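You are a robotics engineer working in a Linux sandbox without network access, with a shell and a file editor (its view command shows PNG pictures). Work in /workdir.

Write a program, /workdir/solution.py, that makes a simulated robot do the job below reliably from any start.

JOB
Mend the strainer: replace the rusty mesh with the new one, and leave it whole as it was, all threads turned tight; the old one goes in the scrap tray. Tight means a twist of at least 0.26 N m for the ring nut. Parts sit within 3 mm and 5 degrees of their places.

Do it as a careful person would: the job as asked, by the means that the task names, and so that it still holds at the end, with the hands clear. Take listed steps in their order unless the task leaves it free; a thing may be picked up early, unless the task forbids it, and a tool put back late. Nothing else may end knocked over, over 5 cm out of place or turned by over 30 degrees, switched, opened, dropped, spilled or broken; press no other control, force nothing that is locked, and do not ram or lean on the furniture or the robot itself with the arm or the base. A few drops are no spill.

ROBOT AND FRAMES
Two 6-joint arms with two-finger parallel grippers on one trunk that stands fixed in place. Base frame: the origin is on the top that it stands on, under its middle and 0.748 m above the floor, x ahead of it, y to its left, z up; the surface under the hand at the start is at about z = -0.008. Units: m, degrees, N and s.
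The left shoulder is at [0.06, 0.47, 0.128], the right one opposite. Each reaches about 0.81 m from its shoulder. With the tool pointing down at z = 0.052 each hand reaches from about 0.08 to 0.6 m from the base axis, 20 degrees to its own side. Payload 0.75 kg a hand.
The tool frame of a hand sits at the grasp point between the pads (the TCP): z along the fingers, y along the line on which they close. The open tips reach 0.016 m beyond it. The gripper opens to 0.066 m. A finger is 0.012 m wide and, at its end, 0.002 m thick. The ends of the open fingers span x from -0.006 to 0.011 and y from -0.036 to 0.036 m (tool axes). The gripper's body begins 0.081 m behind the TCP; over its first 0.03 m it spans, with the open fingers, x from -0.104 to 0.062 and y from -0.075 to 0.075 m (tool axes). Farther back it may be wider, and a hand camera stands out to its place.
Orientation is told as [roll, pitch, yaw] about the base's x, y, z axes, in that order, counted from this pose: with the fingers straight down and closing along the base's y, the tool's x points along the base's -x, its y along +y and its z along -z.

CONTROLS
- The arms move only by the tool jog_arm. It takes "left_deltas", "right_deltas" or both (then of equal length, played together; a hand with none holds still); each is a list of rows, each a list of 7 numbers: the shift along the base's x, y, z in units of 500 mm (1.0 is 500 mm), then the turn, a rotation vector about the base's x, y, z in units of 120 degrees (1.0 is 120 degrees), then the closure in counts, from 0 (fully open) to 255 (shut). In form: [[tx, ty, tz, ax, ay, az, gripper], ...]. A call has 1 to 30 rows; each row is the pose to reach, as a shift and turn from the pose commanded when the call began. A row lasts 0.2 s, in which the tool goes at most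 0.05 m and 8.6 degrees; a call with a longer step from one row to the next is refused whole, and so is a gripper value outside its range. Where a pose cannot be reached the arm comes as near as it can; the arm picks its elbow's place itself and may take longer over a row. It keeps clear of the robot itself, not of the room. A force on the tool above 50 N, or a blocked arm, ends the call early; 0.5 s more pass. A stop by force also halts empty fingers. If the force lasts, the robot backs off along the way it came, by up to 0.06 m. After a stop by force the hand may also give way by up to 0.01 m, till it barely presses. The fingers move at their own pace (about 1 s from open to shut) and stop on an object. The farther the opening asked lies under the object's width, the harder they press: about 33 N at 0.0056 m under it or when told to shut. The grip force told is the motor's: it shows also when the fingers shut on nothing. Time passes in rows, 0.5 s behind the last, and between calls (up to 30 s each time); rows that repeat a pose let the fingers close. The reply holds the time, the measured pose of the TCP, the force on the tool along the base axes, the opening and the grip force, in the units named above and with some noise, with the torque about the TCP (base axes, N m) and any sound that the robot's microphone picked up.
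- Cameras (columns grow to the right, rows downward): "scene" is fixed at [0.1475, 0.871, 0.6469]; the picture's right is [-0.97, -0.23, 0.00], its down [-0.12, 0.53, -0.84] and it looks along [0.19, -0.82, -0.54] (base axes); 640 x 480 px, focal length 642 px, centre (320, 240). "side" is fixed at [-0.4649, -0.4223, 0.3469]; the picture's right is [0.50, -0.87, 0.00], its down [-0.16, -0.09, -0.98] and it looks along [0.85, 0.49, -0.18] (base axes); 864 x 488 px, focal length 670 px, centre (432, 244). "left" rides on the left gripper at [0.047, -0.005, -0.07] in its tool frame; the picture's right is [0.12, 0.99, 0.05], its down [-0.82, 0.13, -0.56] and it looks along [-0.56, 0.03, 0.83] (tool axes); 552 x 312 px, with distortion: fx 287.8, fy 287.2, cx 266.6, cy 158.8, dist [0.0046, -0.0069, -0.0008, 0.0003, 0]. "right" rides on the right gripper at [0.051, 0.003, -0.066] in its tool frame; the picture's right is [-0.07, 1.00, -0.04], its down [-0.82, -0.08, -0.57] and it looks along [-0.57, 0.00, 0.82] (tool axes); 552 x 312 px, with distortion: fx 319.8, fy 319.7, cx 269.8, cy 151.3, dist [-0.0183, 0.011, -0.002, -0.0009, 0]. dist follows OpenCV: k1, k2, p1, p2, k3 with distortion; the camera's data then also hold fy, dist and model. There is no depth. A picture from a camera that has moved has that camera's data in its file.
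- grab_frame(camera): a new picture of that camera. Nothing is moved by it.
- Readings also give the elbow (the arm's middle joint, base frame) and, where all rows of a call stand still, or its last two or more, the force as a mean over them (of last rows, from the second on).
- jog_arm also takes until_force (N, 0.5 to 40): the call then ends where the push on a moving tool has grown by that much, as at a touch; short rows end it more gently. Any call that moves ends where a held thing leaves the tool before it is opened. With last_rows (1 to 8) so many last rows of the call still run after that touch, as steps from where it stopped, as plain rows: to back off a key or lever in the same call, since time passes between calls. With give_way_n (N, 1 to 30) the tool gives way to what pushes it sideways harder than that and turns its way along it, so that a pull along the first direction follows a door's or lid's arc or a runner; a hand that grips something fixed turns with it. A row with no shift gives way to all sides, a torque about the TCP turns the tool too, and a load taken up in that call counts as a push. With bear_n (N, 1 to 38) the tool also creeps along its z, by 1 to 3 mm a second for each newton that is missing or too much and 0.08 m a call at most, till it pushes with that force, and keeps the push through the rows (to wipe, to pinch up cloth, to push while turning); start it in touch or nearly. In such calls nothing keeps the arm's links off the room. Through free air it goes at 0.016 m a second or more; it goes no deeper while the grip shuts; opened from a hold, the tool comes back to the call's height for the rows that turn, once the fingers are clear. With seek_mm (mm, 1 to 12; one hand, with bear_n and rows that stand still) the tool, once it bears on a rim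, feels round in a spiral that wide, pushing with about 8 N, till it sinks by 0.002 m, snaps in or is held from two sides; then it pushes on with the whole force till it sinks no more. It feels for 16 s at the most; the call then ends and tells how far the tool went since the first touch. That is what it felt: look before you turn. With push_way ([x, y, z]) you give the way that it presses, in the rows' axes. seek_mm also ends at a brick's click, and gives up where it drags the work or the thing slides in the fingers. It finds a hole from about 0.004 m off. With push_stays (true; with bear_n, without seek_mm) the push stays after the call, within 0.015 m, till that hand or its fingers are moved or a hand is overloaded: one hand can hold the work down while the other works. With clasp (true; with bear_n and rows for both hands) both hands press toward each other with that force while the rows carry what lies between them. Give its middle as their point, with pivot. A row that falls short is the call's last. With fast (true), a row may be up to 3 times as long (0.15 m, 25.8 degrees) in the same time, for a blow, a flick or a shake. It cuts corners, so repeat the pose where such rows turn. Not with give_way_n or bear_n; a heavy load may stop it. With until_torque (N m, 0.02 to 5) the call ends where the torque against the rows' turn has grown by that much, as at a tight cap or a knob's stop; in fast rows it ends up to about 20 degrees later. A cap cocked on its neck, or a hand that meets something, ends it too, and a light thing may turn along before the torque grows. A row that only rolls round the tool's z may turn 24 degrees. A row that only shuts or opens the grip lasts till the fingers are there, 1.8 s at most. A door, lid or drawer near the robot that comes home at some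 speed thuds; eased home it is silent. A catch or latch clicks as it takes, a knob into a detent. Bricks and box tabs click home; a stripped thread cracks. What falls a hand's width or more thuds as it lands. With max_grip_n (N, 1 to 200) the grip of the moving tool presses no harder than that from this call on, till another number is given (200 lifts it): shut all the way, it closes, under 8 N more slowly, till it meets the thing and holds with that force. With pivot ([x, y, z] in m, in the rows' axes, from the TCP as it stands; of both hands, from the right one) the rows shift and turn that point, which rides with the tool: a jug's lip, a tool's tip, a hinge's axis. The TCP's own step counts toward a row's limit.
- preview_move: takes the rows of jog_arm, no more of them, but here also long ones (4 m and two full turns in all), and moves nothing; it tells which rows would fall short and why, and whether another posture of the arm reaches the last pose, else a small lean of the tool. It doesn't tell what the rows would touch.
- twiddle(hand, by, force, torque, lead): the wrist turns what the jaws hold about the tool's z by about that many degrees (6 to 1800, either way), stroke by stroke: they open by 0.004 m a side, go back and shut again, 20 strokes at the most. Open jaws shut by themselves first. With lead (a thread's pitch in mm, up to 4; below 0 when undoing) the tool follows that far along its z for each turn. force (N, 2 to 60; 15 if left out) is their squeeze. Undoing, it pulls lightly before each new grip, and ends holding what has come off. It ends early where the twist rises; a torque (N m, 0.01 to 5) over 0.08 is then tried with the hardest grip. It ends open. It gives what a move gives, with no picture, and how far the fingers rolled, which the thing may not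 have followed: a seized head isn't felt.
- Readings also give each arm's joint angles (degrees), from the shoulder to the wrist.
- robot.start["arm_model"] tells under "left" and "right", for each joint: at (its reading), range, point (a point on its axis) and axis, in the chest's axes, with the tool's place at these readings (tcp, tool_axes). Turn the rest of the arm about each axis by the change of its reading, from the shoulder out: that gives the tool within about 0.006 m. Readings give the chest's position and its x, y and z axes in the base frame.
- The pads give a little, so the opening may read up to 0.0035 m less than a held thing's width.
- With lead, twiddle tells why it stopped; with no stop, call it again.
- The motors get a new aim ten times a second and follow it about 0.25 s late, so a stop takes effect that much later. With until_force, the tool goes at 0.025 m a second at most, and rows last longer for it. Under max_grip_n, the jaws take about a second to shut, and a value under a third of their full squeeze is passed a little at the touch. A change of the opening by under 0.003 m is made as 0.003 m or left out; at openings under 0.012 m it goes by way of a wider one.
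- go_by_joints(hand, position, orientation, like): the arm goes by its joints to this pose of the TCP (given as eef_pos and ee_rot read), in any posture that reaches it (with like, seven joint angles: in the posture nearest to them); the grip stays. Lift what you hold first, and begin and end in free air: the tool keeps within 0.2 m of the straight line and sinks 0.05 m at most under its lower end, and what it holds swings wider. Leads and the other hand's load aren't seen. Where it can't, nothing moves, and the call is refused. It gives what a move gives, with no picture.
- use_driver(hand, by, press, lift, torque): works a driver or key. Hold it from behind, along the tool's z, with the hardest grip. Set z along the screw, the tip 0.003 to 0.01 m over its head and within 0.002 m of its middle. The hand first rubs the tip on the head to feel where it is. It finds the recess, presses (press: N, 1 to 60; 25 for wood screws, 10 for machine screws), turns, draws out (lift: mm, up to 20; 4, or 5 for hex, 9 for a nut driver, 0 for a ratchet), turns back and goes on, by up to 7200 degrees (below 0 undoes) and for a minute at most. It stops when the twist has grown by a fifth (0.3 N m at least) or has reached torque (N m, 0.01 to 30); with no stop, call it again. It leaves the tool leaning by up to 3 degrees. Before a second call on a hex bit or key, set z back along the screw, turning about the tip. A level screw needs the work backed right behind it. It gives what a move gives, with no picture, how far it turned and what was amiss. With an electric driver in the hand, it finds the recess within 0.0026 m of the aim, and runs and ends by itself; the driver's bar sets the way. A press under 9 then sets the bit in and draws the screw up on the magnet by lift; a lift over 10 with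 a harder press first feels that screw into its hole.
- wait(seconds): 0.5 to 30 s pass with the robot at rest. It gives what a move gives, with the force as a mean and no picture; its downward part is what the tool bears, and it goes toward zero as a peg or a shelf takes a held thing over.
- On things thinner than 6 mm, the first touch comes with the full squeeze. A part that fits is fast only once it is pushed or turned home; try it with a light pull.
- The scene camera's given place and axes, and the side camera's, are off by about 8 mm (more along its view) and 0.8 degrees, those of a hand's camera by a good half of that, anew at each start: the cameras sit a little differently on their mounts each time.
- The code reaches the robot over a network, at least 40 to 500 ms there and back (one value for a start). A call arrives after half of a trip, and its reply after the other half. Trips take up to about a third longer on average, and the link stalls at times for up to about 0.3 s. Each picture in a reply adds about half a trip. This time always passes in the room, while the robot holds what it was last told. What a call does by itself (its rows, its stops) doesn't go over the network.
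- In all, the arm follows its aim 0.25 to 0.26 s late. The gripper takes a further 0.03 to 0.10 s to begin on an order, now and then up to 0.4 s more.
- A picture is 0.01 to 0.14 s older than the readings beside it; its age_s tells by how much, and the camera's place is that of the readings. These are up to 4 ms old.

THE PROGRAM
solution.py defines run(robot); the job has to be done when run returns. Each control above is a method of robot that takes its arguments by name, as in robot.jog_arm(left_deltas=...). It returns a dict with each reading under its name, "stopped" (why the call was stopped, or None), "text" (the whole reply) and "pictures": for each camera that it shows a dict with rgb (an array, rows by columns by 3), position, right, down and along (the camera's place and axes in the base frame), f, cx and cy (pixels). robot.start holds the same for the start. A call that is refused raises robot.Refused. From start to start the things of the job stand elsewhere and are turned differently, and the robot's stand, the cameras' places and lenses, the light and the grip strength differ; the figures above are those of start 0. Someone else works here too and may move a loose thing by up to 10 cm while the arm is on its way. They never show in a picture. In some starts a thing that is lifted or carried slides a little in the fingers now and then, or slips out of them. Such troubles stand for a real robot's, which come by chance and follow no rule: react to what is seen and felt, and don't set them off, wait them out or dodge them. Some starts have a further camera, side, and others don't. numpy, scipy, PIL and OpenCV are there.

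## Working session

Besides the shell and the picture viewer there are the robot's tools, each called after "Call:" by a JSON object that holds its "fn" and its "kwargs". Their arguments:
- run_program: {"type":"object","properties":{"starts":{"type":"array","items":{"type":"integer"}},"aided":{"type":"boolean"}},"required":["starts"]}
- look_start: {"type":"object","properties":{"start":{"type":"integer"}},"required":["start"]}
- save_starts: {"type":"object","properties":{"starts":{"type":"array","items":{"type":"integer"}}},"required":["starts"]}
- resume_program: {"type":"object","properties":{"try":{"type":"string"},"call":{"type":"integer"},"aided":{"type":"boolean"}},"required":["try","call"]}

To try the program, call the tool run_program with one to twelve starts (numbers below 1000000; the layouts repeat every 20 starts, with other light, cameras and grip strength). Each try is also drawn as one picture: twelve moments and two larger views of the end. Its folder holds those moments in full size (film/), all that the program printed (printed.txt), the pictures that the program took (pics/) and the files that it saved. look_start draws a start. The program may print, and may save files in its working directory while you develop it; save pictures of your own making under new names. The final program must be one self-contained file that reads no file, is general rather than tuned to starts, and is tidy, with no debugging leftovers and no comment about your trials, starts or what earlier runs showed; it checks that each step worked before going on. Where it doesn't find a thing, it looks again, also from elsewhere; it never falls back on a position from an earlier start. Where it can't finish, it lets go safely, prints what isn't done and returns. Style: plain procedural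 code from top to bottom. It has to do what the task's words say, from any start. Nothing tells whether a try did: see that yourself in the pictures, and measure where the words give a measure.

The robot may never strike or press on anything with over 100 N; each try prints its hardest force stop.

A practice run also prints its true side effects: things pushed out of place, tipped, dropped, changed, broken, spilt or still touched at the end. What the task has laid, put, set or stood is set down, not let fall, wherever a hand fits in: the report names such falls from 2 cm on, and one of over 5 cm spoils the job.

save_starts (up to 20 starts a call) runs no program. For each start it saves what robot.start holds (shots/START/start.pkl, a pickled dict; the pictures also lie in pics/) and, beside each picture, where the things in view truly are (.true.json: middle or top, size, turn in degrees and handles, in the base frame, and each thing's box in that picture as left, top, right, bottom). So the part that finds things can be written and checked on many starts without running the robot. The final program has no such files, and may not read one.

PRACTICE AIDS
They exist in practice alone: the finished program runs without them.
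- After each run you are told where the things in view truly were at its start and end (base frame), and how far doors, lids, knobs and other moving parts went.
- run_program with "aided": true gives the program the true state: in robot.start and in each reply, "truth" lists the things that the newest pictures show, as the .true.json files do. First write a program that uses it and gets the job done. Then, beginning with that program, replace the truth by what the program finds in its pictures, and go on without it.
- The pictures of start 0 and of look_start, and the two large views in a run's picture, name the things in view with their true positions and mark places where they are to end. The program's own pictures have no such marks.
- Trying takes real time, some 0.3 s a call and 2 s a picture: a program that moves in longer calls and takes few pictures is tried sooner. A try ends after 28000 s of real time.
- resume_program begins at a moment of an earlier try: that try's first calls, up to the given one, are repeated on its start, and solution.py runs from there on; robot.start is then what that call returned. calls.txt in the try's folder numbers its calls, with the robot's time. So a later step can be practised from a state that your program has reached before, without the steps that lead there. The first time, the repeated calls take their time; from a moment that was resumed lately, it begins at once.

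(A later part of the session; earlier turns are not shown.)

```bash
cd /workdir && cat v3/g_job.py
```

```text
# ---------------------------------------------------------------- the ring nut

PITCH, RING_WIDTH, BOWL_WIDTH, STROKE = 2.0, 55, 38.5, 150
RING_LOOSE, RING_NEAR, RING_DEEP = 53.0, 47.2, 46.5
MOUTH_RADIUS, MOUTH_HEIGHT = 15.9, 60
TIGHT, FIRM = 0.26, 0.42


def straddle(hand):
    """Lower the open hand over the knob; gives the height that it reads when its palm touches."""
    take_turn(hand)
    grip(hand, WIDE)
    find_head(hand)
    R = head_stance(hand, 180)
    come_over(hand, 180, R)
    hover(hand, 125, R, 1.5)
    hover(hand, 85, R, 0.9)
    if not feel(hand, S.head[hand] + 70 * UP, R, 5, 1.5):
        raise Trouble("the hand did not meet the knob")
    print("palm", place(hand) - S.head[hand])  # DBG
    return place(hand)[2]


def swivel(hand, angle, height):
    """Roll the wrist of the open hand to this angle, at this height round the bowl; gives the tool's upright axes."""
    glide(hand, np.r_[place(hand)[:2], height], posture(yaw_of(tool_axes(hand))))
    roll(hand, angle - wrist(hand))
    sight_head(watch(hand), (3, 3, 1.5, 0.5, 0.5, 6))
    return posture(yaw_of(tool_axes(hand)))


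def ring_and_bowl(hand):
    """In the tool's axes: where the ring nut lies, and how far off its middle the bowl's mouth shows through the clear wall."""
    view, stack = watch(hand), {"ring": S.stack["ring"] - MOUTH_HEIGHT}
    ring = track(view, stack, S.head[hand] + MOUTH_HEIGHT * UP, np.eye(3), (1.5, 1.5, 1, 0.1, 0.1, 0.01)).origin
    angles, steps = np.radians(np.arange(-66, 67, 2)), np.linspace(-2, 2, 81)
    ways = np.c_[np.cos(angles), np.sin(angles)]
    points = ring + (MOUTH_RADIUS + steps)[:, None] * (ways @ view.tool[:, :2].T * [1, 1, 0])[:, None]
    blue = view.picture["rgb"] @ np.float32([-0.35, 0, 1])
    fan = cv2.remap(blue, pixels_of(view, points).astype(np.float32), None, cv2.INTER_CUBIC, borderMode=cv2.BORDER_REPLICATE)
    edge, shift = steps[np.gradient(cv2.GaussianBlur(fan, (0, 0), sigmaX=6, sigmaY=1.5), axis=1).argmax(1)], np.zeros(2)
    for loss in ("soft_l1", "cauchy"):
        shift = least_squares(lambda x: ways @ x - edge, shift, loss=loss, f_scale=0.15).x
    return (view.tool.T @ (ring - view.tcp))[:2], shift


def grip_ring(hand, start, height):
    """Take hold of the ring nut at this height, with the wrist rolled to this angle."""
    for _ in range(3):
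        R = swivel(hand, start, height + 7)
        hover(hand, height + 2 - floor(hand), R, 0.9)
        for _ in range(4):
            settle(hand, np.r_[S.head[hand][:2], height], R, 1.1, 0.6)
            rest(hand)
            if -0.8 < place(hand)[2] - height < 0.6 and norm((place(hand) - S.head[hand])[:2]) < 1.5:
                break
        print("grip", place(hand) - np.r_[S.head[hand][:2], height], S.heading[hand] - S.first_heading)  # DBG
        if abs(grip(hand, RING_WIDTH - 7) - RING_WIDTH) < 3:
            return
        grip(hand, WIDE)
        height -= 0.7
    raise Trouble("the fingers miss the ring nut")


def centre_bowl(hand, palm):
    """Lightly pinch the loose bowl from two sides by turns until it shows in the nut's middle from both.
    The hand stands a little off the axis, so that rolling the wrist shifts the fingers finely."""
    centred = False
    for side in range(8):
        R = swivel(hand, 90 * (side % 2), palm + 14)
        settle(hand, np.r_[(S.head[hand] - 3 * R[:, 0])[:2], palm + 11], R, 0.6, 1)
        rest(hand)
        rec = []  # DBG
        for pinches in range(12):
            ring, bowl = ring_and_bowl(hand)
            rec.append('%.2f,%.2f(%.1f)' % (*bowl, ring[1]))  # DBG
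            if centred and abs(bowl[1]) < 0.13:
                print("  pinch", *rec)  # DBG
                return
            centred = abs(bowl[1]) < 0.11
            if centred:
                break
            roll(hand, bearing([8, bowl[1] if pinches else -ring[1]]))
            grip(hand, BOWL_WIDTH)
            grip(hand, BOWL_WIDTH + 8)
        grip(hand, WIDE)
        print("  pinch", *rec)  # DBG


def bear(hand, force):
    """Press on the strainer with this force, which keeps it from turning on the board."""
    for _ in range(8):
        if abs(force - support(hand)) > 3:
            roll(hand, 0, press=np.clip(force - support(hand), -12, 12))


def turn_ring(hand, angle, step, force):
    """One part of a stroke, in which the hand follows the thread and keeps its push; gives how far it turned."""
    rise, before = min(angle / 360 * PITCH, RING_LOOSE - S.stack["ring"]), wrist(hand)
    roll(hand, angle, step, rise, 0.6 * (force - support(hand)))
    if opening(hand) < RING_WIDTH - 4:
        raise Trouble("the fingers slipped off the ring nut")
    turned = wrist(hand) - before
    S.stack["ring"] = np.clip(S.stack["ring"] + turned / 360 * PITCH, RING_DEEP, RING_LOOSE)
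    return turned


def leave_ring(hand):
    rest(hand)
    grip(hand, WIDE)


def crack_loose(hand):
    """Start the held ring nut turning back, slowly and pressing hard."""
    bear(hand, 25)
    for _ in range(4):
        turn_ring(hand, 6, 2, 25)
    if twist(hand) < -0.3:
        raise Trouble("the ring nut sticks")


def unscrew():
    hand = S.worker
    palm, undone = straddle(hand), 0
    for _ in range(12):
        grip_ring(hand, -STROKE, palm + 3)
        if not undone:
            crack_loose(hand)
        bear(hand, 8)
        while wrist(hand) < STROKE - 5 and not fell_short():
            undone += turn_ring(hand, min(60, STROKE - wrist(hand)), 15, 8)
        leave_ring(hand)
        if undone > 1380:
            return
    raise Trouble("the ring nut does not come undone")


def slack():
    """How far the ring nut may still be turned quickly."""
    return (S.stack["ring"] - RING_NEAR) / PITCH * 360


def run_down(hand, palm):
    """Turn the ring nut down in long strokes to just short of its seat."""
    for _ in range(10):
        if slack() < 10:
            return
        grip_ring(hand, STROKE, palm + 3.5 + slack() / 300)
        bear(hand, 8)
        while slack() > 5 and wrist(hand) > 5 - STROKE and place(hand)[2] > palm + 1 and twist(hand) < TIGHT and not fell_short():
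            turn_ring(hand, -min(45, wrist(hand) + STROKE, slack()), 15, 8)
        if twist(hand) > TIGHT:
            S.stack["ring"] = RING_NEAR
        leave_ring(hand)


def head_turn(hand):
    """How far the head has been turned clockwise on the board."""
    return wrap(S.first_heading - S.heading[hand], 180)


def tighten(hand, palm):
    """Turn on in small steps until the twist is well above the one asked for; that margin shrinks while pads or head slip.
    The palm is kept off the knob, so that all the twist goes into the ring nut. Gives the nut's height where it last ran free."""
    idle, wanted, free = [0.05], FIRM, S.stack["ring"]
    for _ in range(8):
        grip_ring(hand, 30, palm + 3.4)
        if head_turn(hand) > 20:
            raise Trouble("the head turns along with the ring nut")
        bear(hand, 9)
        efforts = 0
        while wrist(hand) > -STROKE and place(hand)[2] > palm + 1 and efforts < 9 and not fell_short():
            turn_ring(hand, -1.8, 2, 10 + 1.5 * efforts)
            if twist(hand) < np.median(idle) + 0.1:
                idle.append(twist(hand))
                free = S.stack["ring"]
            elif twist(hand) > np.median(idle) + 0.18:
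                efforts += 1
                nudge(hand, rows=3)
                print("tight", twist(hand), np.median(idle), wanted, place(hand)[2] - palm, support(hand), (RING_LOOSE - free) * 180)  # DBG
                if twist(hand) > np.median(idle) + wanted and place(hand)[2] > palm + 1:
                    return free
                wanted = max(wanted - 0.012, TIGHT + 0.05)
        leave_ring(hand)
    raise Trouble("the ring nut does not get tight")


def screw():
    """The ring nut seats at its proper height only on a centred bowl; where it runs deeper, it is backed off for another go."""
    hand = S.worker
    palm = straddle(hand)
    run_down(hand, palm)
    for goes_left in reversed(range(5)):
        centre_bowl(hand, palm)
        if tighten(hand, palm) > RING_DEEP + 0.15 or not goes_left or head_turn(hand) > 10:
            break
        S.stack["ring"] = RING_DEEP
        crack_loose(hand)
        turn_ring(hand, -slack(), 15, 8)
        leave_ring(hand)
    leave_ring(hand)


# ---------------------------------------------------------------- the job

def begin(robot):
    S.robot, S.reply = robot, robot.start
    S.arm = {hand: arm_model(robot.start, hand) for hand in HANDS}
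    S.lean = {hand: np.eye(3) for hand in HANDS}
    S.skew, S.closure, S.held = dict.fromkeys(HANDS, 0.0), dict.fromkeys(HANDS, 0), dict.fromkeys(HANDS)
    S.aim = {hand: forward(hand, read_joints(hand) + 0.67 * SAG)[:2] for hand in HANDS}
    S.strain = {hand: np.zeros(6) for hand in HANDS}
    S.white = {hand: white_of(robot.start["pictures"][hand]) for hand in HANDS}
    S.mount, S.told_mount, S.head, S.heading, S.loose, S.last_seen = {}, {}, {}, {}, {}, {}
    S.tray, S.mirages, S.at_work, S.troubled = None, [], set(HANDS), False
    set_stage(WHOLE)
    for hand in HANDS:
        calibrate(hand, robot.start["pictures"][hand])


def survey():
    for hand in HANDS:
        take_turn(hand)
        find_head(hand)
        square_up(hand)
    S.worker = min(HANDS, key=lambda hand: stretch(hand, S.head[hand]))
    S.first_heading = S.heading[S.worker]
    find_tray("right")
    find_standing("right", "new mesh")


def open_up():
    """Undo the ring nut and set the bowl aside, with the nut and the knob on it."""
    hand = S.worker
    if S.stage == WHOLE:
        unscrew()
        spot = free_spot(hand, "bowl", hand)
        lift_off(hand, "bowl")
        put_down(hand, spot)
    set_aside(hand, hand)


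def draw_plug():
    """Draw the plug off and see whether the old mesh has come along with it."""
    take_turn("left")
    if S.stage == PLUGGED:
        lift_off("left", "plug")
    if S.held["left"]:
        stack = S.held["left"].stack
        stack["mesh"] = SEATS["mesh"] - SEATS["plug"]
        travel("left", ready_place("left"), DOWN)
        mesh = {"mesh": stack.pop("mesh")}
        view = watch("left")
        fit = track(view, mesh, *held_pose("left"), (1, 1, 2, 3, 3, 0.01))
        print("hangs", fit.score, fit.seen)  # DBG
        if fit.score > SEEN:
            stack.update(mesh)
            set_stage(BARE)


def free_old_mesh():
    if S.stage == MESHED:
        take_turn("right")
        lift_off("right", "old mesh")
    elif S.held["left"] and "mesh" in S.held["left"].stack:
        hand_over("left", "old mesh")


def scrap():
    take_turn("right")
    for _ in range(5):
        find_tray("right")
        if S.held["right"]:
            put_down("right", S.tray)
        elif norm((middle_of("old mesh", find_part("right", "old mesh")) - S.tray)[:2]) < 45:
            return
        else:
            take("right", "old mesh")
    raise Trouble("the old mesh has not been seen in the tray")


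def fit_part(hand, name):
    """Put a part on the head and see that it sits there; if it sits badly, it is taken off again."""
    kind = PARTS[name]
    take_turn(hand)
    if S.stage < kind.stage:
        if not can_seat(hand, name):
            set_aside(hand, hand)
            take(hand, name, tilt_for(hand, S.head[hand] + carry_height(name) * UP))
        seat(hand, name)
    if name == "bowl":
        S.stack["ring"] = RING_LOOSE
    view = watch(hand)
    sight_head(view)
    sitting = gauge(view, name) or gauge(find_head(hand), name)
    if not sitting:
        set_stage(kind.stage - 1)
        S.last_seen[name] = S.head[hand]
        raise Trouble("the %s is not on the head" % name)
    if sitting[0] > (3.5 if name == "bowl" else 8) or sitting[1] > 9:
        lift_off(hand, name)
        raise Trouble("the %s sat badly" % name)


def press_plug():
    """Press on the plug's disc with both finger tips until plug and mesh are home."""
    hand = "left"
    find_head(hand)
    R = head_stance(hand, 150)
    for force in (26, 33, 40):
        come_over(hand, 140, R)
        hover(hand, SEATS["plug"] + PARTS["plug"].hold, R, 0.9)
        close_in(hand, "plug", S.head[hand] + SEATS["plug"] * UP, R)
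        feel(hand, place(hand) - 15 * UP, tool_axes(hand), force)
        ease(hand)
        grip(hand, PARTS["plug"].gape)
        rise, slant = gauge(hover(hand, 145, R, 2), "plug") or (np.inf, np.inf)
        if rise < 2.4 and slant < 3:
            return
    if rise > 4 or slant > 5:
        raise Trouble("the plug does not go home")


def fit_bowl():
    fit_part(S.worker, "bowl")


def clear_hands():
    for hand in HANDS:
        set_aside(hand, hand)
    take_turn(None)


def recover():
    """After trouble: see what is still held, open the empty hands, rise clear of everything and finish standing a mesh up."""
    S.reply = S.robot.wait(seconds=1.5)
    for hand in HANDS:
        if S.held[hand] and opening(hand) < 5:
            lose(hand)
        if hand in S.at_work:
            ease(hand)
            if not S.held[hand]:
                grip(hand, WIDE)
            p, R = place(hand), tool_axes(hand)
            glide(hand, drawn_in(hand, np.r_[p[:2], max(p[2], safe_height(hand, p, p))], R), R, 10)
    for hand, held in dict(S.held).items():
        if held and PARTS[held.name].shape == "mesh" and (held.crosswise or hand == "left"):
            set_aside(hand, "right")


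def attempt(step, *arguments):
    """Do a step, several times over if need be; tells whether it worked."""
    for _ in range(6):
        try:
            if S.troubled:
                recover()
            S.troubled = False
            step(*arguments)
            return True
        except (Trouble, S.robot.Refused) as trouble:
            print("Trouble: %s." % trouble)
            S.troubled = True
    return False


def run(robot):
    begin(robot)
    steps = [
        ("find the parts", survey),
        ("open the strainer", open_up),
        ("draw the plug", draw_plug),
        ("take the old mesh out", free_old_mesh),
        ("put the old mesh in the tray", scrap),
        ("fit the new mesh", fit_part, "right", "new mesh"),
        ("fit the plug", fit_part, "left", "plug"),
        ("press the plug home", press_plug),
        ("fit the bowl", fit_bowl),
        ("tighten the ring nut", screw),
    ]
    stuck = False
    for text, step, *arguments in steps:
        if stuck or not attempt(step, *arguments):
            print("Not done: %s." % text)
            stuck = stuck or step is not scrap
    if not attempt(clear_hands):
        print("Not done: take the hands clear.")
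```

```bash
cd /workdir && cat v3/c_shapes.py v3/d_room.py v3/e_find.py
```

```text
# Each part as rims (radius, height, points), flanks (radius, from, to, points) and opaque cylinders, from its foot up.
SHAPES = {
    "head": dict(rims=[], flanks=[], solids=[(22.5, 40, 56)]),
    "neck": dict(rims=[(20.1, 56.2, 48), (22.9, 56.4, 48), (26.8, 41.2, 40)], flanks=[], solids=[]),
    "post": dict(rims=[(6.7, 60.4, 24)], flanks=[], solids=[(8.2, 46, 58.5)]),
    "mesh": dict(rims=[(12.5, 54.5, 36), (8.6, 54, 28), (12.5, 0.4, 36), (8.6, 1, 28)], flanks=[(12.5, 0, 55, 12)], solids=[(12.4, 1, 54)]),
    "mesh end": dict(rims=[(12.5, 0.6, 36), (8.6, 1, 28), (12.5, 5, 36)], flanks=[(12.5, 0, 40, 14)], solids=[(12.4, 1, 54)]),
    "plug": dict(rims=[(14.5, 9, 48), (13.6, 11, 32), (6.5, 22, 24)], flanks=[], solids=[(14.5, 8, 9), (6.5, 9, 22)]),
    "bowl": dict(rims=[(9.1, 83.7, 36), (5.1, 94.2, 20), (3.7, 95.7, 20)], flanks=[(5.2, 85, 94, 5)],
                 solids=[(9.1, 79.6, 83.7), (5, 83.7, 94.2), (17, 10, 76)]),
    "ring": dict(rims=[(28.4, 19.2, 72), (20.6, 19.2, 48), (28.4, 0.3, 48)], flanks=[], solids=[(28.4, 0.3, 19.2)]),
    "knob": dict(rims=[(24.1, 12.1, 48), (21.6, 16.2, 48), (24.1, -0.5, 48)], flanks=[(24.1, 0, 12, 4)],
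                 solids=[(24.1, -0.5, 12.1), (21.6, 12.1, 16.2)]),
}
SEATS = {"head": 0, "neck": 0, "post": 0, "mesh": 46, "plug": 93, "bowl": 50, "ring": 46.8, "knob": 134}

# What shows on the head as it is built up.
BARE, MESHED, PLUGGED, WHOLE = range(4)
STAGES = [("neck", "post"), ("neck", "mesh"), ("neck", "mesh", "plug"), ("ring", "bowl", "knob")]


def set_stage(stage):
    S.stage, S.stack = stage, {name: SEATS[name] for name in ("head", *STAGES[stage])}


def part(shape, stage, colour, patch, radius, height, hold, width, gape, draw, gates, push, stack=None, carried=None):
    """stage: what it makes of the head; patch: circles (radius, height) on which its colour shows; hold: height of the grip;
    width, gape: openings that hold it and pass it; draw: lift that frees it from the head;
    gates: tight places on its way down (height over its seat before and behind, sideways play);
    push: force that takes it home; stack, carried: what belongs to it when it stands and when it hangs."""
    stack, carried = stack or {shape: 0}, carried or {shape: 0}
    return types.SimpleNamespace(**locals())


PARTS = {
    "bowl": part("bowl", WHOLE, "red", [(17, 100)], 29, 100, 43, 38, WIDE, 83, [(60, 48, 2.5), (18, 4, 1.5)], 14,
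                 {"bowl": 0, "ring": 0, "knob": 84}, {"bowl": 0, "ring": -3, "knob": 84}),
    "plug": part("plug", PLUGGED, "blue", [(9, 7), (9, 13)], 15, 23, 33, 13.6, 40, 30, [(14, 7.5, 1)], 24),
    "old mesh": part("mesh", MESHED, "rust", [(8, 16), (8, 33)], 13, 55, 40, 23.4, 48, 30, [(19, 6, 1)], 8),
    "new mesh": part("mesh", MESHED, "white", [(8, 25), (10.6, 54)], 13, 55, 40, 23.4, 48, 30, [(19, 6, 1)], 8),
}


# ---------------------------------------------------------------- getting about

# The hand as boxes in the tool's axes: x from and to, half width beyond the half opening or in all, height over the TCP.
FINGER_BOXES = [(-12, 14, 12, -16), (-22, 20, 28, 5), (-30, 24, 38, 35)]
BODY_BOXES = [(25, 66, 25, 58), (-35, 35, 75, 81), (-104, 62, 40, 81), (-50, 50, 50, 150)]

# The robot's mast, which leans back, and its foot as upright cylinders (place, radius, top).
MAST = [(np.array([x, 0.0, 0.0]), 25, 1000) for x in (0, -30, -60)]
MAST_FOOT = (np.zeros(3), 52, 100)


def floor(hand):
    return S.head[hand][2] if hand in S.head else 0.0


def obstacles(hand, but=()):
    """What is known to stand about, as upright cylinders (place, radius, top)."""
    found = [MAST_FOOT]
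    found += [(p, PARTS[name].radius, p[2] + PARTS[name].height) for name, p in S.loose.items() if name not in but]
    if S.tray is not None and "tray" not in but:
        found.append((S.tray, 70, S.tray[2] + 18))
    if S.head and "head" not in but:
        seer = hand if hand in S.head else next(iter(S.head))
        head, pipe = S.head[seer], about_z(S.heading[seer])[:, 0]
        top = max(foot + z for name, foot in S.stack.items() for _, _, z in SHAPES[name]["solids"])
        found += [(head, 29, head[2] + top), *[(head + side * 48 * pipe, 20, head[2] + 42) for side in (-1, 1)]]
    return found


def clearance(p, R, gape, others):
    """The least gap between the hand and these obstacles."""
    boxes = [(x0, x1, half + gape / 2, z) for x0, x1, half, z in FINGER_BOXES] + BODY_BOXES
    points = np.vstack([np.mgrid[x0:x1:9j, -half:half:9j, -z:-z:1j].reshape(3, -1).T for x0, x1, half, z in boxes]) @ R.T + p
    return min(np.maximum(np.linalg.norm((points - spot)[:, :2], axis=1) - radius, points[:, 2] - top).min()
               for spot, radius, top in others + MAST)


def stance(hand, p, gape, tilt=0.0, but=()):
    """The tool axes that leave the hand most room at this place."""
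    others = obstacles(hand, but)

    def merit(offset):
        yaw = outward(hand, p) + offset
        short = max(0, stretch(hand, p + 35 * UP, posture(yaw, tilt)) - WRIST_REACH + 10)
        return min(clearance(p, posture(yaw, tilt), gape, others), 25) - 5 * short - abs(offset) / 30

    return posture(outward(hand, p) + max(range(-105, 106, 15), key=merit), tilt)


def tilt_for(hand, p):
    """The least tilt at which the hand reaches this place."""
    for tilt in range(0, 46, 2):
        if stretch(hand, p, as_read(hand, p, posture(outward(hand, p), tilt))) < WRIST_REACH - 12:
            return tilt
    raise Trouble("the %s hand does not reach that far" % hand)


def drawn_in(hand, p, R):
    """This place, or the nearest one toward the shoulder that the hand reaches."""
    way = about_z(outward(hand, p))[:, 0]
    while stretch(hand, p, as_read(hand, p, R)) > WRIST_REACH - 5:
        p = p - 3 * way
    return p


def held_pose(hand):
    p, R = place(hand), tool_axes(hand)
    return p + R @ S.held[hand].origin, R @ S.held[hand].axes


def hull(stack, origin, axes):
    """Points round the ends of a placed stack's solids."""
    rims = [rim(radius, foot + z, 16)[0] for name, foot in stack.items() for radius, *ends in SHAPES[name]["solids"] for z in ends]
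    return np.vstack(rims) @ axes.T + origin


def safe_height(hand, a, b):
    """The height at which the hand and its load, even if that slides, pass over all that stands between two places."""
    hang, held = 16.0, S.held[hand]
    if held:
        hang = max(hang, place(hand)[2] - hull(held.stack, *held_pose(hand))[:, 2].min() + 0.2 * PARTS[held.name].height)
    height, way = floor(hand) + PARTS["new mesh"].height + hang, (b - a)[:2]
    for spot, radius, top in obstacles(hand):
        gap = norm((spot - a)[:2] - way * np.clip((spot - a)[:2] @ way / max(way @ way, 1e-6), 0, 1)) - radius
        if gap < 135:
            height = max(height, top + hang if gap < 70 else top - 55)
    return height + 16


def travel(hand, p, R):
    """Go to a pose over the top of everything."""
    p0, R0 = place(hand), tool_axes(hand)
    swing = wrap(yaw_of(R) - outward(hand, p)) - wrap(yaw_of(R0) - outward(hand, p0)) + outward(hand, p) - outward(hand, p0)
    if norm((p - p0)[:2]) > 15 or abs(swing) > 20:
        height = safe_height(hand, p0, p)
        a, b = [drawn_in(hand, np.r_[q[:2], max(height, q[2])], Q) for q, Q in ((p0, R0), (p, R))]
        if a[2] > p0[2] + 4:
            glide(hand, a, R0, 15)
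        if abs(swing) > 150:
            between = posture(yaw_of(R0) + swing / 2)
            glide(hand, drawn_in(hand, (a + b) / 2, between), between)
        glide(hand, b, R)
        if norm(b - p) < 1:
            return
    glide(hand, p, R, 15)


def withdraw(hand):
    """Move the hand out of the other's way."""
    p = shoulder(hand) * [1, 0.7, 0] + [150, 0, 240]
    travel(hand, p, posture(outward(hand, p)))


def take_turn(hand):
    """Give this hand the work place to itself."""
    for other in S.at_work - {hand}:
        withdraw(other)
    S.at_work = {hand}


# ---------------------------------------------------------------- finding things

FAINT, DIM, SEEN, SURE = 0.13, 0.16, 0.2, 0.27


def lose(hand):
    """Note that the held part has left the fingers; over the head, it has sunk onto that."""
    held, S.held[hand] = S.held[hand], None
    S.last_seen[held.name] = np.r_[place(hand)[:2], floor(hand)]
    if norm((place(hand) - S.head[hand])[:2]) < 10:
        set_stage(PARTS[held.name].stage)


def between_pads(origin, axes):
    """A part's pose in the tool's axes once the pads have centred it."""
    return origin * [1, 0, 1], turn([0, bearing(axes[::-2, 2]), 0])


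def refit(view, held):
    """How a held part sits now; it may have swung or slid in the fingers."""
    def fit_from(origin, axes, spread):
        return track(view, held.stack, origin, axes, spread, (view.tcp - origin) @ axes[:, 2])

    narrow, wide = (1, 0.7, 1, 0.7, 1.5, 0.01), (4, 1, 5, 2, 9, 0.01)
    near = fit_from(view.tcp + view.tool @ held.origin, view.tool @ held.axes, narrow)
    origin, axes = between_pads(held.origin, held.axes)
    origin, axes = view.tcp + view.tool @ origin, view.tool @ axes
    overlap = PARTS[held.name].height + 16 - (view.tcp - origin) @ axes[:, 2]
    slid = best(judge(view, held.stack, origin - z * axes[:, 2], axes) for z in np.arange(0, max(overlap, 3), 0.5)).origin
    far = best([fit_from(origin, axes, wide), fit_from(slid, axes, narrow), fit_from(slid, axes, wide)])
    return far if far.score > near.score + 0.07 else near


def watch(hand):
    """Take a picture; if the hand holds a part, note how that now sits and leave it out of the view."""
    view, held = look(hand), S.held[hand]
    if held:
        if opening(hand) < 5:
            raise Trouble("the %s has left the fingers" % held.name)
        fit = refit(view, held)
        if norm(view.tool.T @ (fit.origin - view.tcp) - held.origin) > 4: print("SLID", held.name, view.tool.T @ (fit.origin - view.tcp) - held.origin)  # DBG
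        held.origin, held.axes = view.tool.T @ (fit.origin - view.tcp), view.tool.T @ fit.axes
        shadow = np.zeros(view.hidden.shape, np.uint8)
        cv2.fillConvexPoly(shadow, cv2.convexHull(pixels_of(view, hull(held.stack, fit.origin, fit.axes)).astype(np.int32)), 1)
        view.hidden |= cv2.dilate(shadow, np.ones((9, 9))) > 0
    return view


def gaze(hand, spot, height, yaw=None):
    """Look at a spot from at least this far above it, past the fingers and what they hold."""
    yaw = outward(hand, spot) if yaw is None else yaw
    for _ in range(3):
        back, side = 0.4 * height - 20, 0.56 * (height + 68) if S.held[hand] else 0
        p = max((spot + about_z(yaw) @ [-back, way * side, height] for way in (-1, 1)),
                key=lambda q: min(norm(q[:2]), 200) - stretch(hand, q) / 4)
        p[:2] *= max(1, 155 / norm(p[:2]))
        p = drawn_in(hand, p, posture(yaw))
        p[2] = max(p[2], safe_height(hand, p, p))
        height = p[2] - spot[2]
    travel(hand, drawn_in(hand, p, posture(yaw)), posture(yaw))
    return watch(hand)


def in_work_area(hand, spot):
    return -40 < spot[0] < (S.head[hand][0] + 190 if hand in S.head else 400) and abs(spot[1]) < 380


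def search(hand, near, height, detect, what):
    """Look at a place, then from higher up all round it, until a picture shows the thing."""
    spots = spots_round(near, ((0, 1), (100, 5), (190, 8)), outward(hand, near) + 180)
    for spot, above in [(near, height)] + [(spot, 235 - near[2]) for spot in spots if in_work_area(hand, spot)]:
        found = detect(gaze(hand, spot, above))
        if found is not None:
            return found
    raise Trouble("the %s is nowhere to be seen" % what)


def close_fits(view, stack, places, spread, pivot, least=SEEN):
    """Close fits at the best of the scanned places, where the picture bears them out."""
    places = sorted(places, key=lambda entry: -entry[0])[:10]
    fits = [track(view, stack, origin, axes, spread, pivot) for _, origin, axes in places]
    return [fit for fit in fits if fit.score > least]


def has_colour(view, name, origin, axes):
    """Whether enough of a placed part has the part's colour."""
    kind = PARTS[name]
    patch, share = (kind.patch, 0.38) if axes[2, 2] > 0.5 else ([(8, 0.3 * kind.height), (8, 0.7 * kind.height)], 0.7)
    pixels = pixels_of(view, np.vstack([rim(radius, z, 12)[0] for radius, z in patch]) @ axes.T + origin)
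    return lookup(coloured(view, kind.colour), pixels).sum() > share * max(lookup(~view.hidden, pixels).sum(), 6)


def shows_bore(view, fit):
    """Whether a placed mesh is dark where the camera should see into it."""
    way = fit.axes[:, 2]
    ends = [end for end, out in ((fit.origin, -way), (fit.origin + PARTS["new mesh"].height * way, way))
            if (view.eye - end) @ out > 0.4 * norm(view.eye - end)]
    return all(lookup(coloured(view, "dark"), pixels_of(view, end)) for end in ends)


def detect_part(view, name, near, reach, least=DIM, yaws=range(0, 180, 10)):
    """A loose part near a place: standing or, if it is a mesh, lying at one of these yaws with at least this score."""
    kind, ground = PARTS[name], np.r_[near[:2], floor(view.hand)]

    def likely(origin, axes):
        middle = origin + axes[:, 2] * kind.height / 2
        mirage = any(norm(middle - middle_of(name, fit)) < 20 and abs(axes[:, 2] @ fit.axes[:, 2]) > 0.95 for fit in S.mirages)
        beside_head = norm((middle - S.head[view.hand])[:2]) > 53 and in_work_area(view.hand, middle)
        return beside_head and not mirage and has_colour(view, name, origin, axes)

    def fits_near(poses, spread, score):
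        places = [entry for pose in poses for entry in scan(view, kind.stack, *pose, reach) if entry[0] > FAINT and likely(*entry[1:])]
        return close_fits(view, kind.stack, places, spread, kind.height / 2, score)

    fits = fits_near([(ground, np.eye(3))], (2, 2, 3, 1, 1, 0.01), SEEN)
    if kind.shape == "mesh":
        poses = [(ground + about_z(yaw) @ [-27, 0, 8], about_z(yaw) @ turn([0, 90, 0])) for yaw in yaws]
        fits += [fit for fit in fits_near(poses, (4, 2, 2, 4, 1, 0.01), least) if fit.weakest > 0.04 and shows_bore(view, fit)]
    return clearest(fit for fit in fits if fit.seen > 0.7 and likely(fit.origin, fit.axes))


def middle_of(name, fit):
    return fit.origin + fit.axes[:, 2] * PARTS[name].height / 2


def stands(fit):
    return fit.axes[2, 2] > 0.5


def lying_axes(middle, yaw):
    """Tool axes for a mesh that lies along this yaw; the hand leans away from the mast."""
    way = about_z(yaw)[:, 0]
    bank = -15 * np.sign(np.cross(way, middle)[2]) if norm(middle[:2]) < 150 else 0
    return turn(way * bank) @ posture(yaw, 35)


def lying_yaw(hand, name, fit):
    """From which end to come at a lying mesh: from the head's side, if there is room."""
    middle = middle_of(name, fit)

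    def merit(yaw):
        way = about_z(yaw)[:, 0]
        room = min(clearance(middle - 17 * way + 10 * UP, lying_axes(middle, yaw), PARTS[name].gape, obstacles(hand, [name])), 0)
        return room - max(0, abs(wrap(yaw - outward(hand, middle))) - 120) - 10 * np.sign(way @ (S.head[hand] - middle))

    return max((bearing(fit.axes[:, 2]) + flip for flip in (0, 180)), key=merit)


def confirm(hand, name, fit):
    """Look at a find from close by; a lying mesh shows best by its dark bore."""
    middle = middle_of(name, fit)
    yaw, back = (outward(hand, middle), 0) if stands(fit) else (lying_yaw(hand, name, fit), 80)
    found = detect_part(gaze(hand, middle - back * about_z(yaw)[:, 0], 100, yaw), name, middle, 45, FAINT, yaw + np.arange(-20, 21, 4))
    print("confirm", middle, fit.score, fit.weakest, stands(fit), found and (middle_of(name, found), found.score, found.weakest, stands(found)))  # DBG
    if not found:
        S.mirages.append(fit)
    return found


def find_part(hand, name):
    """Search for a loose part and make sure of it."""
    S.loose.pop(name, None)
    S.mirages = []

    def detect(view):
        ahead = spots_at(view, [270, 110], floor(hand))[0]
        fit = detect_part(view, name, S.last_seen.get(name, view.tcp), 45) or detect_part(view, name, ahead, view.eye[2], FAINT)
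        close = view.tcp[2] - floor(hand) < PARTS[name].height + 100
        return fit if not fit or close and stands(fit) else confirm(hand, name, fit)

    known = name in S.last_seen
    near = S.last_seen[name] if known else S.head[hand] + [-55, -70, 0]
    fit = search(hand, near, PARTS[name].height + 70 if known else 235, detect, name)
    S.loose[name] = S.last_seen[name] = np.r_[middle_of(name, fit)[:2], floor(hand)]
    return fit


def along_ray(view, stack, fit, pivot):
    """A mesh shows its distance badly: more fits, begun nearer to the camera and farther from it."""
    ray = fit.origin + pivot * fit.axes[:, 2] - view.eye
    return [track(view, stack, fit.origin + step * ray / norm(ray), fit.axes, (1.7, 1.7, 2, 2.5, 2.5, 0.01), pivot) for step in range(-18, 19, 3)]


def follow(view, name, fit, reach):
    """Refresh the pose of a loose part, which has to be within this reach of where it was."""
    kind = PARTS[name]
    spread, least = ((2, 2, 0.5 if name == "plug" else 2.5, 0.5, 0.5, 0.01), SEEN) if stands(fit) else ((2.5, 2, 2, 3, 0.5, 0.01), FAINT)
    places = scan(view, kind.stack, fit.origin, fit.axes, 20) + [(1, fit.origin, fit.axes)]
    fits = close_fits(view, kind.stack, places, spread, kind.height / 2, least)
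    found = max(fits, key=lambda other: other.score - norm(other.origin - fit.origin) / 300, default=None)
    if found and not stands(fit):
        found = best(along_ray(view, kind.stack, found, kind.height / 2))
    if not found or found.score < DIM or norm((found.origin - fit.origin)[:2]) > reach:
        raise Trouble("the %s is not where it was" % name)
    return found


def note_head(view, fit):
    """Take over the head's place, for both hands if it has moved far, and, as it stands upright, the lean of the hand."""
    hand, level = view.hand, turn_onto(fit.axes[:, 2], UP)
    swing = about_z(outward(hand, view.tcp))
    S.lean[hand] = swing.T @ level @ swing @ S.lean[hand]
    S.head[hand] = view.tcp + level @ (fit.origin - view.tcp)
    S.heading[hand] = bearing(fit.axes[:, 0])
    if norm((S.head.get(OTHER[hand], S.head[hand]) - S.head[hand])[:2]) > 35:
        S.head[OTHER[hand]], S.heading[OTHER[hand]] = np.r_[S.head[hand][:2], floor(OTHER[hand])], S.heading[hand]
    view.tool, view.axes, view.eye = level @ view.tool, level @ view.axes, view.tcp + level @ (view.eye - view.tcp)


def fit_head(view, spread):
    """The head about where it was; it may have slid and turned a little."""
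    head, heading = S.head[view.hand], S.heading[view.hand]
    fit = track(view, S.stack, head, about_z(heading), spread, 60)
    if fit.score < SURE:
        rough = best(track(view, S.stack, head, about_z(heading + angle), (8, 8, *spread[2:5], 5), 60) for angle in range(-36, 37, 12))
        fit = best([fit, track(view, S.stack, rough.origin, rough.axes, spread, 60)])
    return fit


def sight_head(view, spread=(2.5, 2.5, 1.5, 0.3, 0.3, 2.5)):
    """Refresh the head's place, unless the hand's load hides it."""
    seen = judge(view, S.stack, S.head[view.hand], about_z(S.heading[view.hand])).seen
    if seen > 0.11:
        fit = fit_head(view, spread)
        if fit.score > min(SEEN, seen):
            note_head(view, fit)
        elif seen > 0.25:
            raise Trouble("the strainer is not where it was")


def detect_head(view):
    """The strainer anywhere in a picture: by its knob, or else by its round parts."""
    hand = view.hand
    if S.stage == WHOLE:
        _, _, sizes, middles = cv2.connectedComponentsWithStats(coloured(view, "red").astype(np.uint8))
        spots = spots_at(view, middles, floor(hand) + 146)
        areas = sizes[:, 4] * (((spots - view.eye) @ view.axes[:, 2]) / view.picture["f"]) ** 2
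        feet, pivot, spread = spots[(areas > 800) & (areas < 4000) & (sizes[:, 4] > 400)] - 146 * UP, 146, (8, 8, 8, 3, 3, 5)
    else:
        round_parts = {name: foot for name, foot in S.stack.items() if name != "head"}
        places = sorted(scan(view, round_parts, S.head[hand], np.eye(3), 160), key=lambda entry: -entry[0])
        feet, pivot, spread = [origin for _, origin, _ in places[:3]], 60, (3, 3, 4, 1.5, 1.5, 5)
    fits = [track(view, S.stack, foot, about_z(heading), spread, pivot) for foot in feet[:4] for heading in range(-180, 0, 15)]
    fits = close_fits(view, S.stack, [(fit.score, fit.origin, fit.axes) for fit in fits], (3, 3, 3, 1, 1, 2), pivot)
    return best(fit for fit in fits if fit.seen > (0.3 if S.held[hand] else 0.6))


def find_head(hand, yaw=None):
    """Get a good look at the strainer, searching for it if need be."""
    def detect(view):
        fit = detect_head(view)
        if fit:
            note_head(view, fit)
        return fit

    for _ in range(3):
        if hand in S.head:
            view = gaze(hand, S.head[hand] + 60 * UP, 150 if S.stage == WHOLE else 115, yaw)
            fit = fit_head(view, (6, 6, 5, 1.3, 1.3, 5))
            if fit.score > SEEN + 0.03 and fit.seen > 0.25:
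                note_head(view, fit)
                sight_head(view)
                return view
        near = S.head.get(hand, next(iter(S.head.values()), np.array([210.0, 30, 0])))
        search(hand, near + 60 * UP, 180, detect, "strainer")
    raise Trouble("the strainer cannot be made out")


def square_up(hand):
    """Find how far the hand is truly rolled from its reading, by how the head shifts as the hand moves aside."""
    p, R, head = place(hand), tool_axes(hand), S.head[hand]
    aside = max((p + 75 * way * R[:, 1] for way in (-1, 1)), key=lambda q: norm(q[:2]))
    glide(hand, drawn_in(hand, aside, R), R)
    sight_head(watch(hand), (5, 5, 2, 0.1, 0.1, 2))
    step = place(hand) - p
    error = wrap(bearing(step) - bearing(step + head - S.head[hand]))
    print("skew", hand, error, step, S.head[hand] - head)  # DBG
    if abs(error) < 9:
        S.skew[hand] -= error
        S.heading[hand] += error
        S.head[hand] = p + about_z(error) @ (head - p)


def gauge(view, name):
    """How far above its seat and how aslant a part sits on the head; None if it is not there."""
    head, kind = S.head[view.hand], PARTS[name]
    shape = max(kind.stack, key=kind.stack.get)
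    fit = track(view, {shape: 0}, head + SEATS[shape] * UP, np.eye(3), (0.3, 0.3, 3, 2.5, 2.5, 0.01), 8)
    fit.origin = fit.origin - kind.stack[shape] * fit.axes[:, 2]
    print("gauge", name, fit.score, has_colour(view, name, fit.origin, fit.axes), fit.origin[2] - head[2] - SEATS[kind.shape], norm(turn_of(turn_onto(fit.axes[:, 2], UP))))  # DBG
    if fit.score < SEEN or not has_colour(view, name, fit.origin, fit.axes):
        return None
    return fit.origin[2] - head[2] - SEATS[kind.shape], norm(turn_of(turn_onto(fit.axes[:, 2], UP)))


CELL, CELLS = 5.0, 141


def cells_round(middle):
    """The cells of a level map round a place."""
    steps = (np.arange(CELLS) - CELLS // 2) * CELL
    return middle + np.stack([*np.meshgrid(steps, steps, indexing="ij"), np.zeros((CELLS, CELLS))], -1)


def detect_tray(view):
    """The middle of the tray's floor: a yellow patch of its size with the board round it."""
    cells = cells_round(np.r_[view.tcp[:2], floor(view.hand) + 12])
    pixels = pixels_of(view, cells)
    yellow, board, seen = [lookup(mask, pixels).astype(np.float32) for mask in (coloured(view, "yellow"), coloured(view, "board"), ~view.hidden)]
    radius = np.hypot(*np.mgrid[-19:20, -19:20]) * CELL
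    disc, border = radius < 58, (radius > 76) & (radius < 95)
    score = cv2.filter2D(2 * yellow - seen, -1, disc / disc.sum())
    score *= cv2.filter2D(board - 0.3 * seen - yellow, -1, border / border.sum()) > 0
    index = np.unravel_index(score.argmax(), score.shape)
    return cells[index] - 8 * UP if score[index] > 0.55 else None


def find_tray(hand):
    near = S.head[hand] + [80, -170, 0] if S.tray is None else S.tray
    S.tray = search(hand, near, 220, detect_tray, "scrap tray")


def free_spot(hand, name, fetcher):
    """A bare place on the board, well away from the head, where this hand can put a part for that one to fetch."""
    head = S.head[hand]
    cells, free = cells_round(head), np.zeros((CELLS, CELLS), bool)
    p = np.r_[head[:2], max(head[2] + 210, safe_height(hand, head, head))]
    travel(hand, drawn_in(hand, p, DOWN), posture(outward(hand, head)))
    for angle in (0, 50, 100, 150):
        roll(hand, -np.sign(outward(hand, head)) * angle - wrist(hand))
        view = watch(hand)
        free |= lookup(cv2.medianBlur(coloured(view, "board").astype(np.uint8), 5), pixels_of(view, cells)) > 0
    roll(hand, -outward(hand, head) - wrist(hand))
    room = cv2.distanceTransform(free.astype(np.uint8), cv2.DIST_L2, 5) * CELL
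    for spot, radius, _ in obstacles(hand):
        room = np.minimum(room, np.linalg.norm((cells - spot)[..., :2], axis=2) - radius)
    away, *reaches = [np.linalg.norm((cells - spot)[..., :2], axis=2) for spot in (head, shoulder(hand), shoulder(fetcher))]
    usable = (away > 95 + PARTS[name].radius) & (np.minimum(*reaches) > 260) & (np.maximum(*reaches) < 540)
    merit = np.where(usable, np.minimum(room, 70) - away / 15 - np.abs(cells - head)[..., 0] / 20, -np.inf)
    index = np.unravel_index(merit.argmax(), merit.shape)
    if room[index] < PARTS[name].radius + 12:
        raise Trouble("there is no room to put the %s down" % name)
    return cells[index]
```

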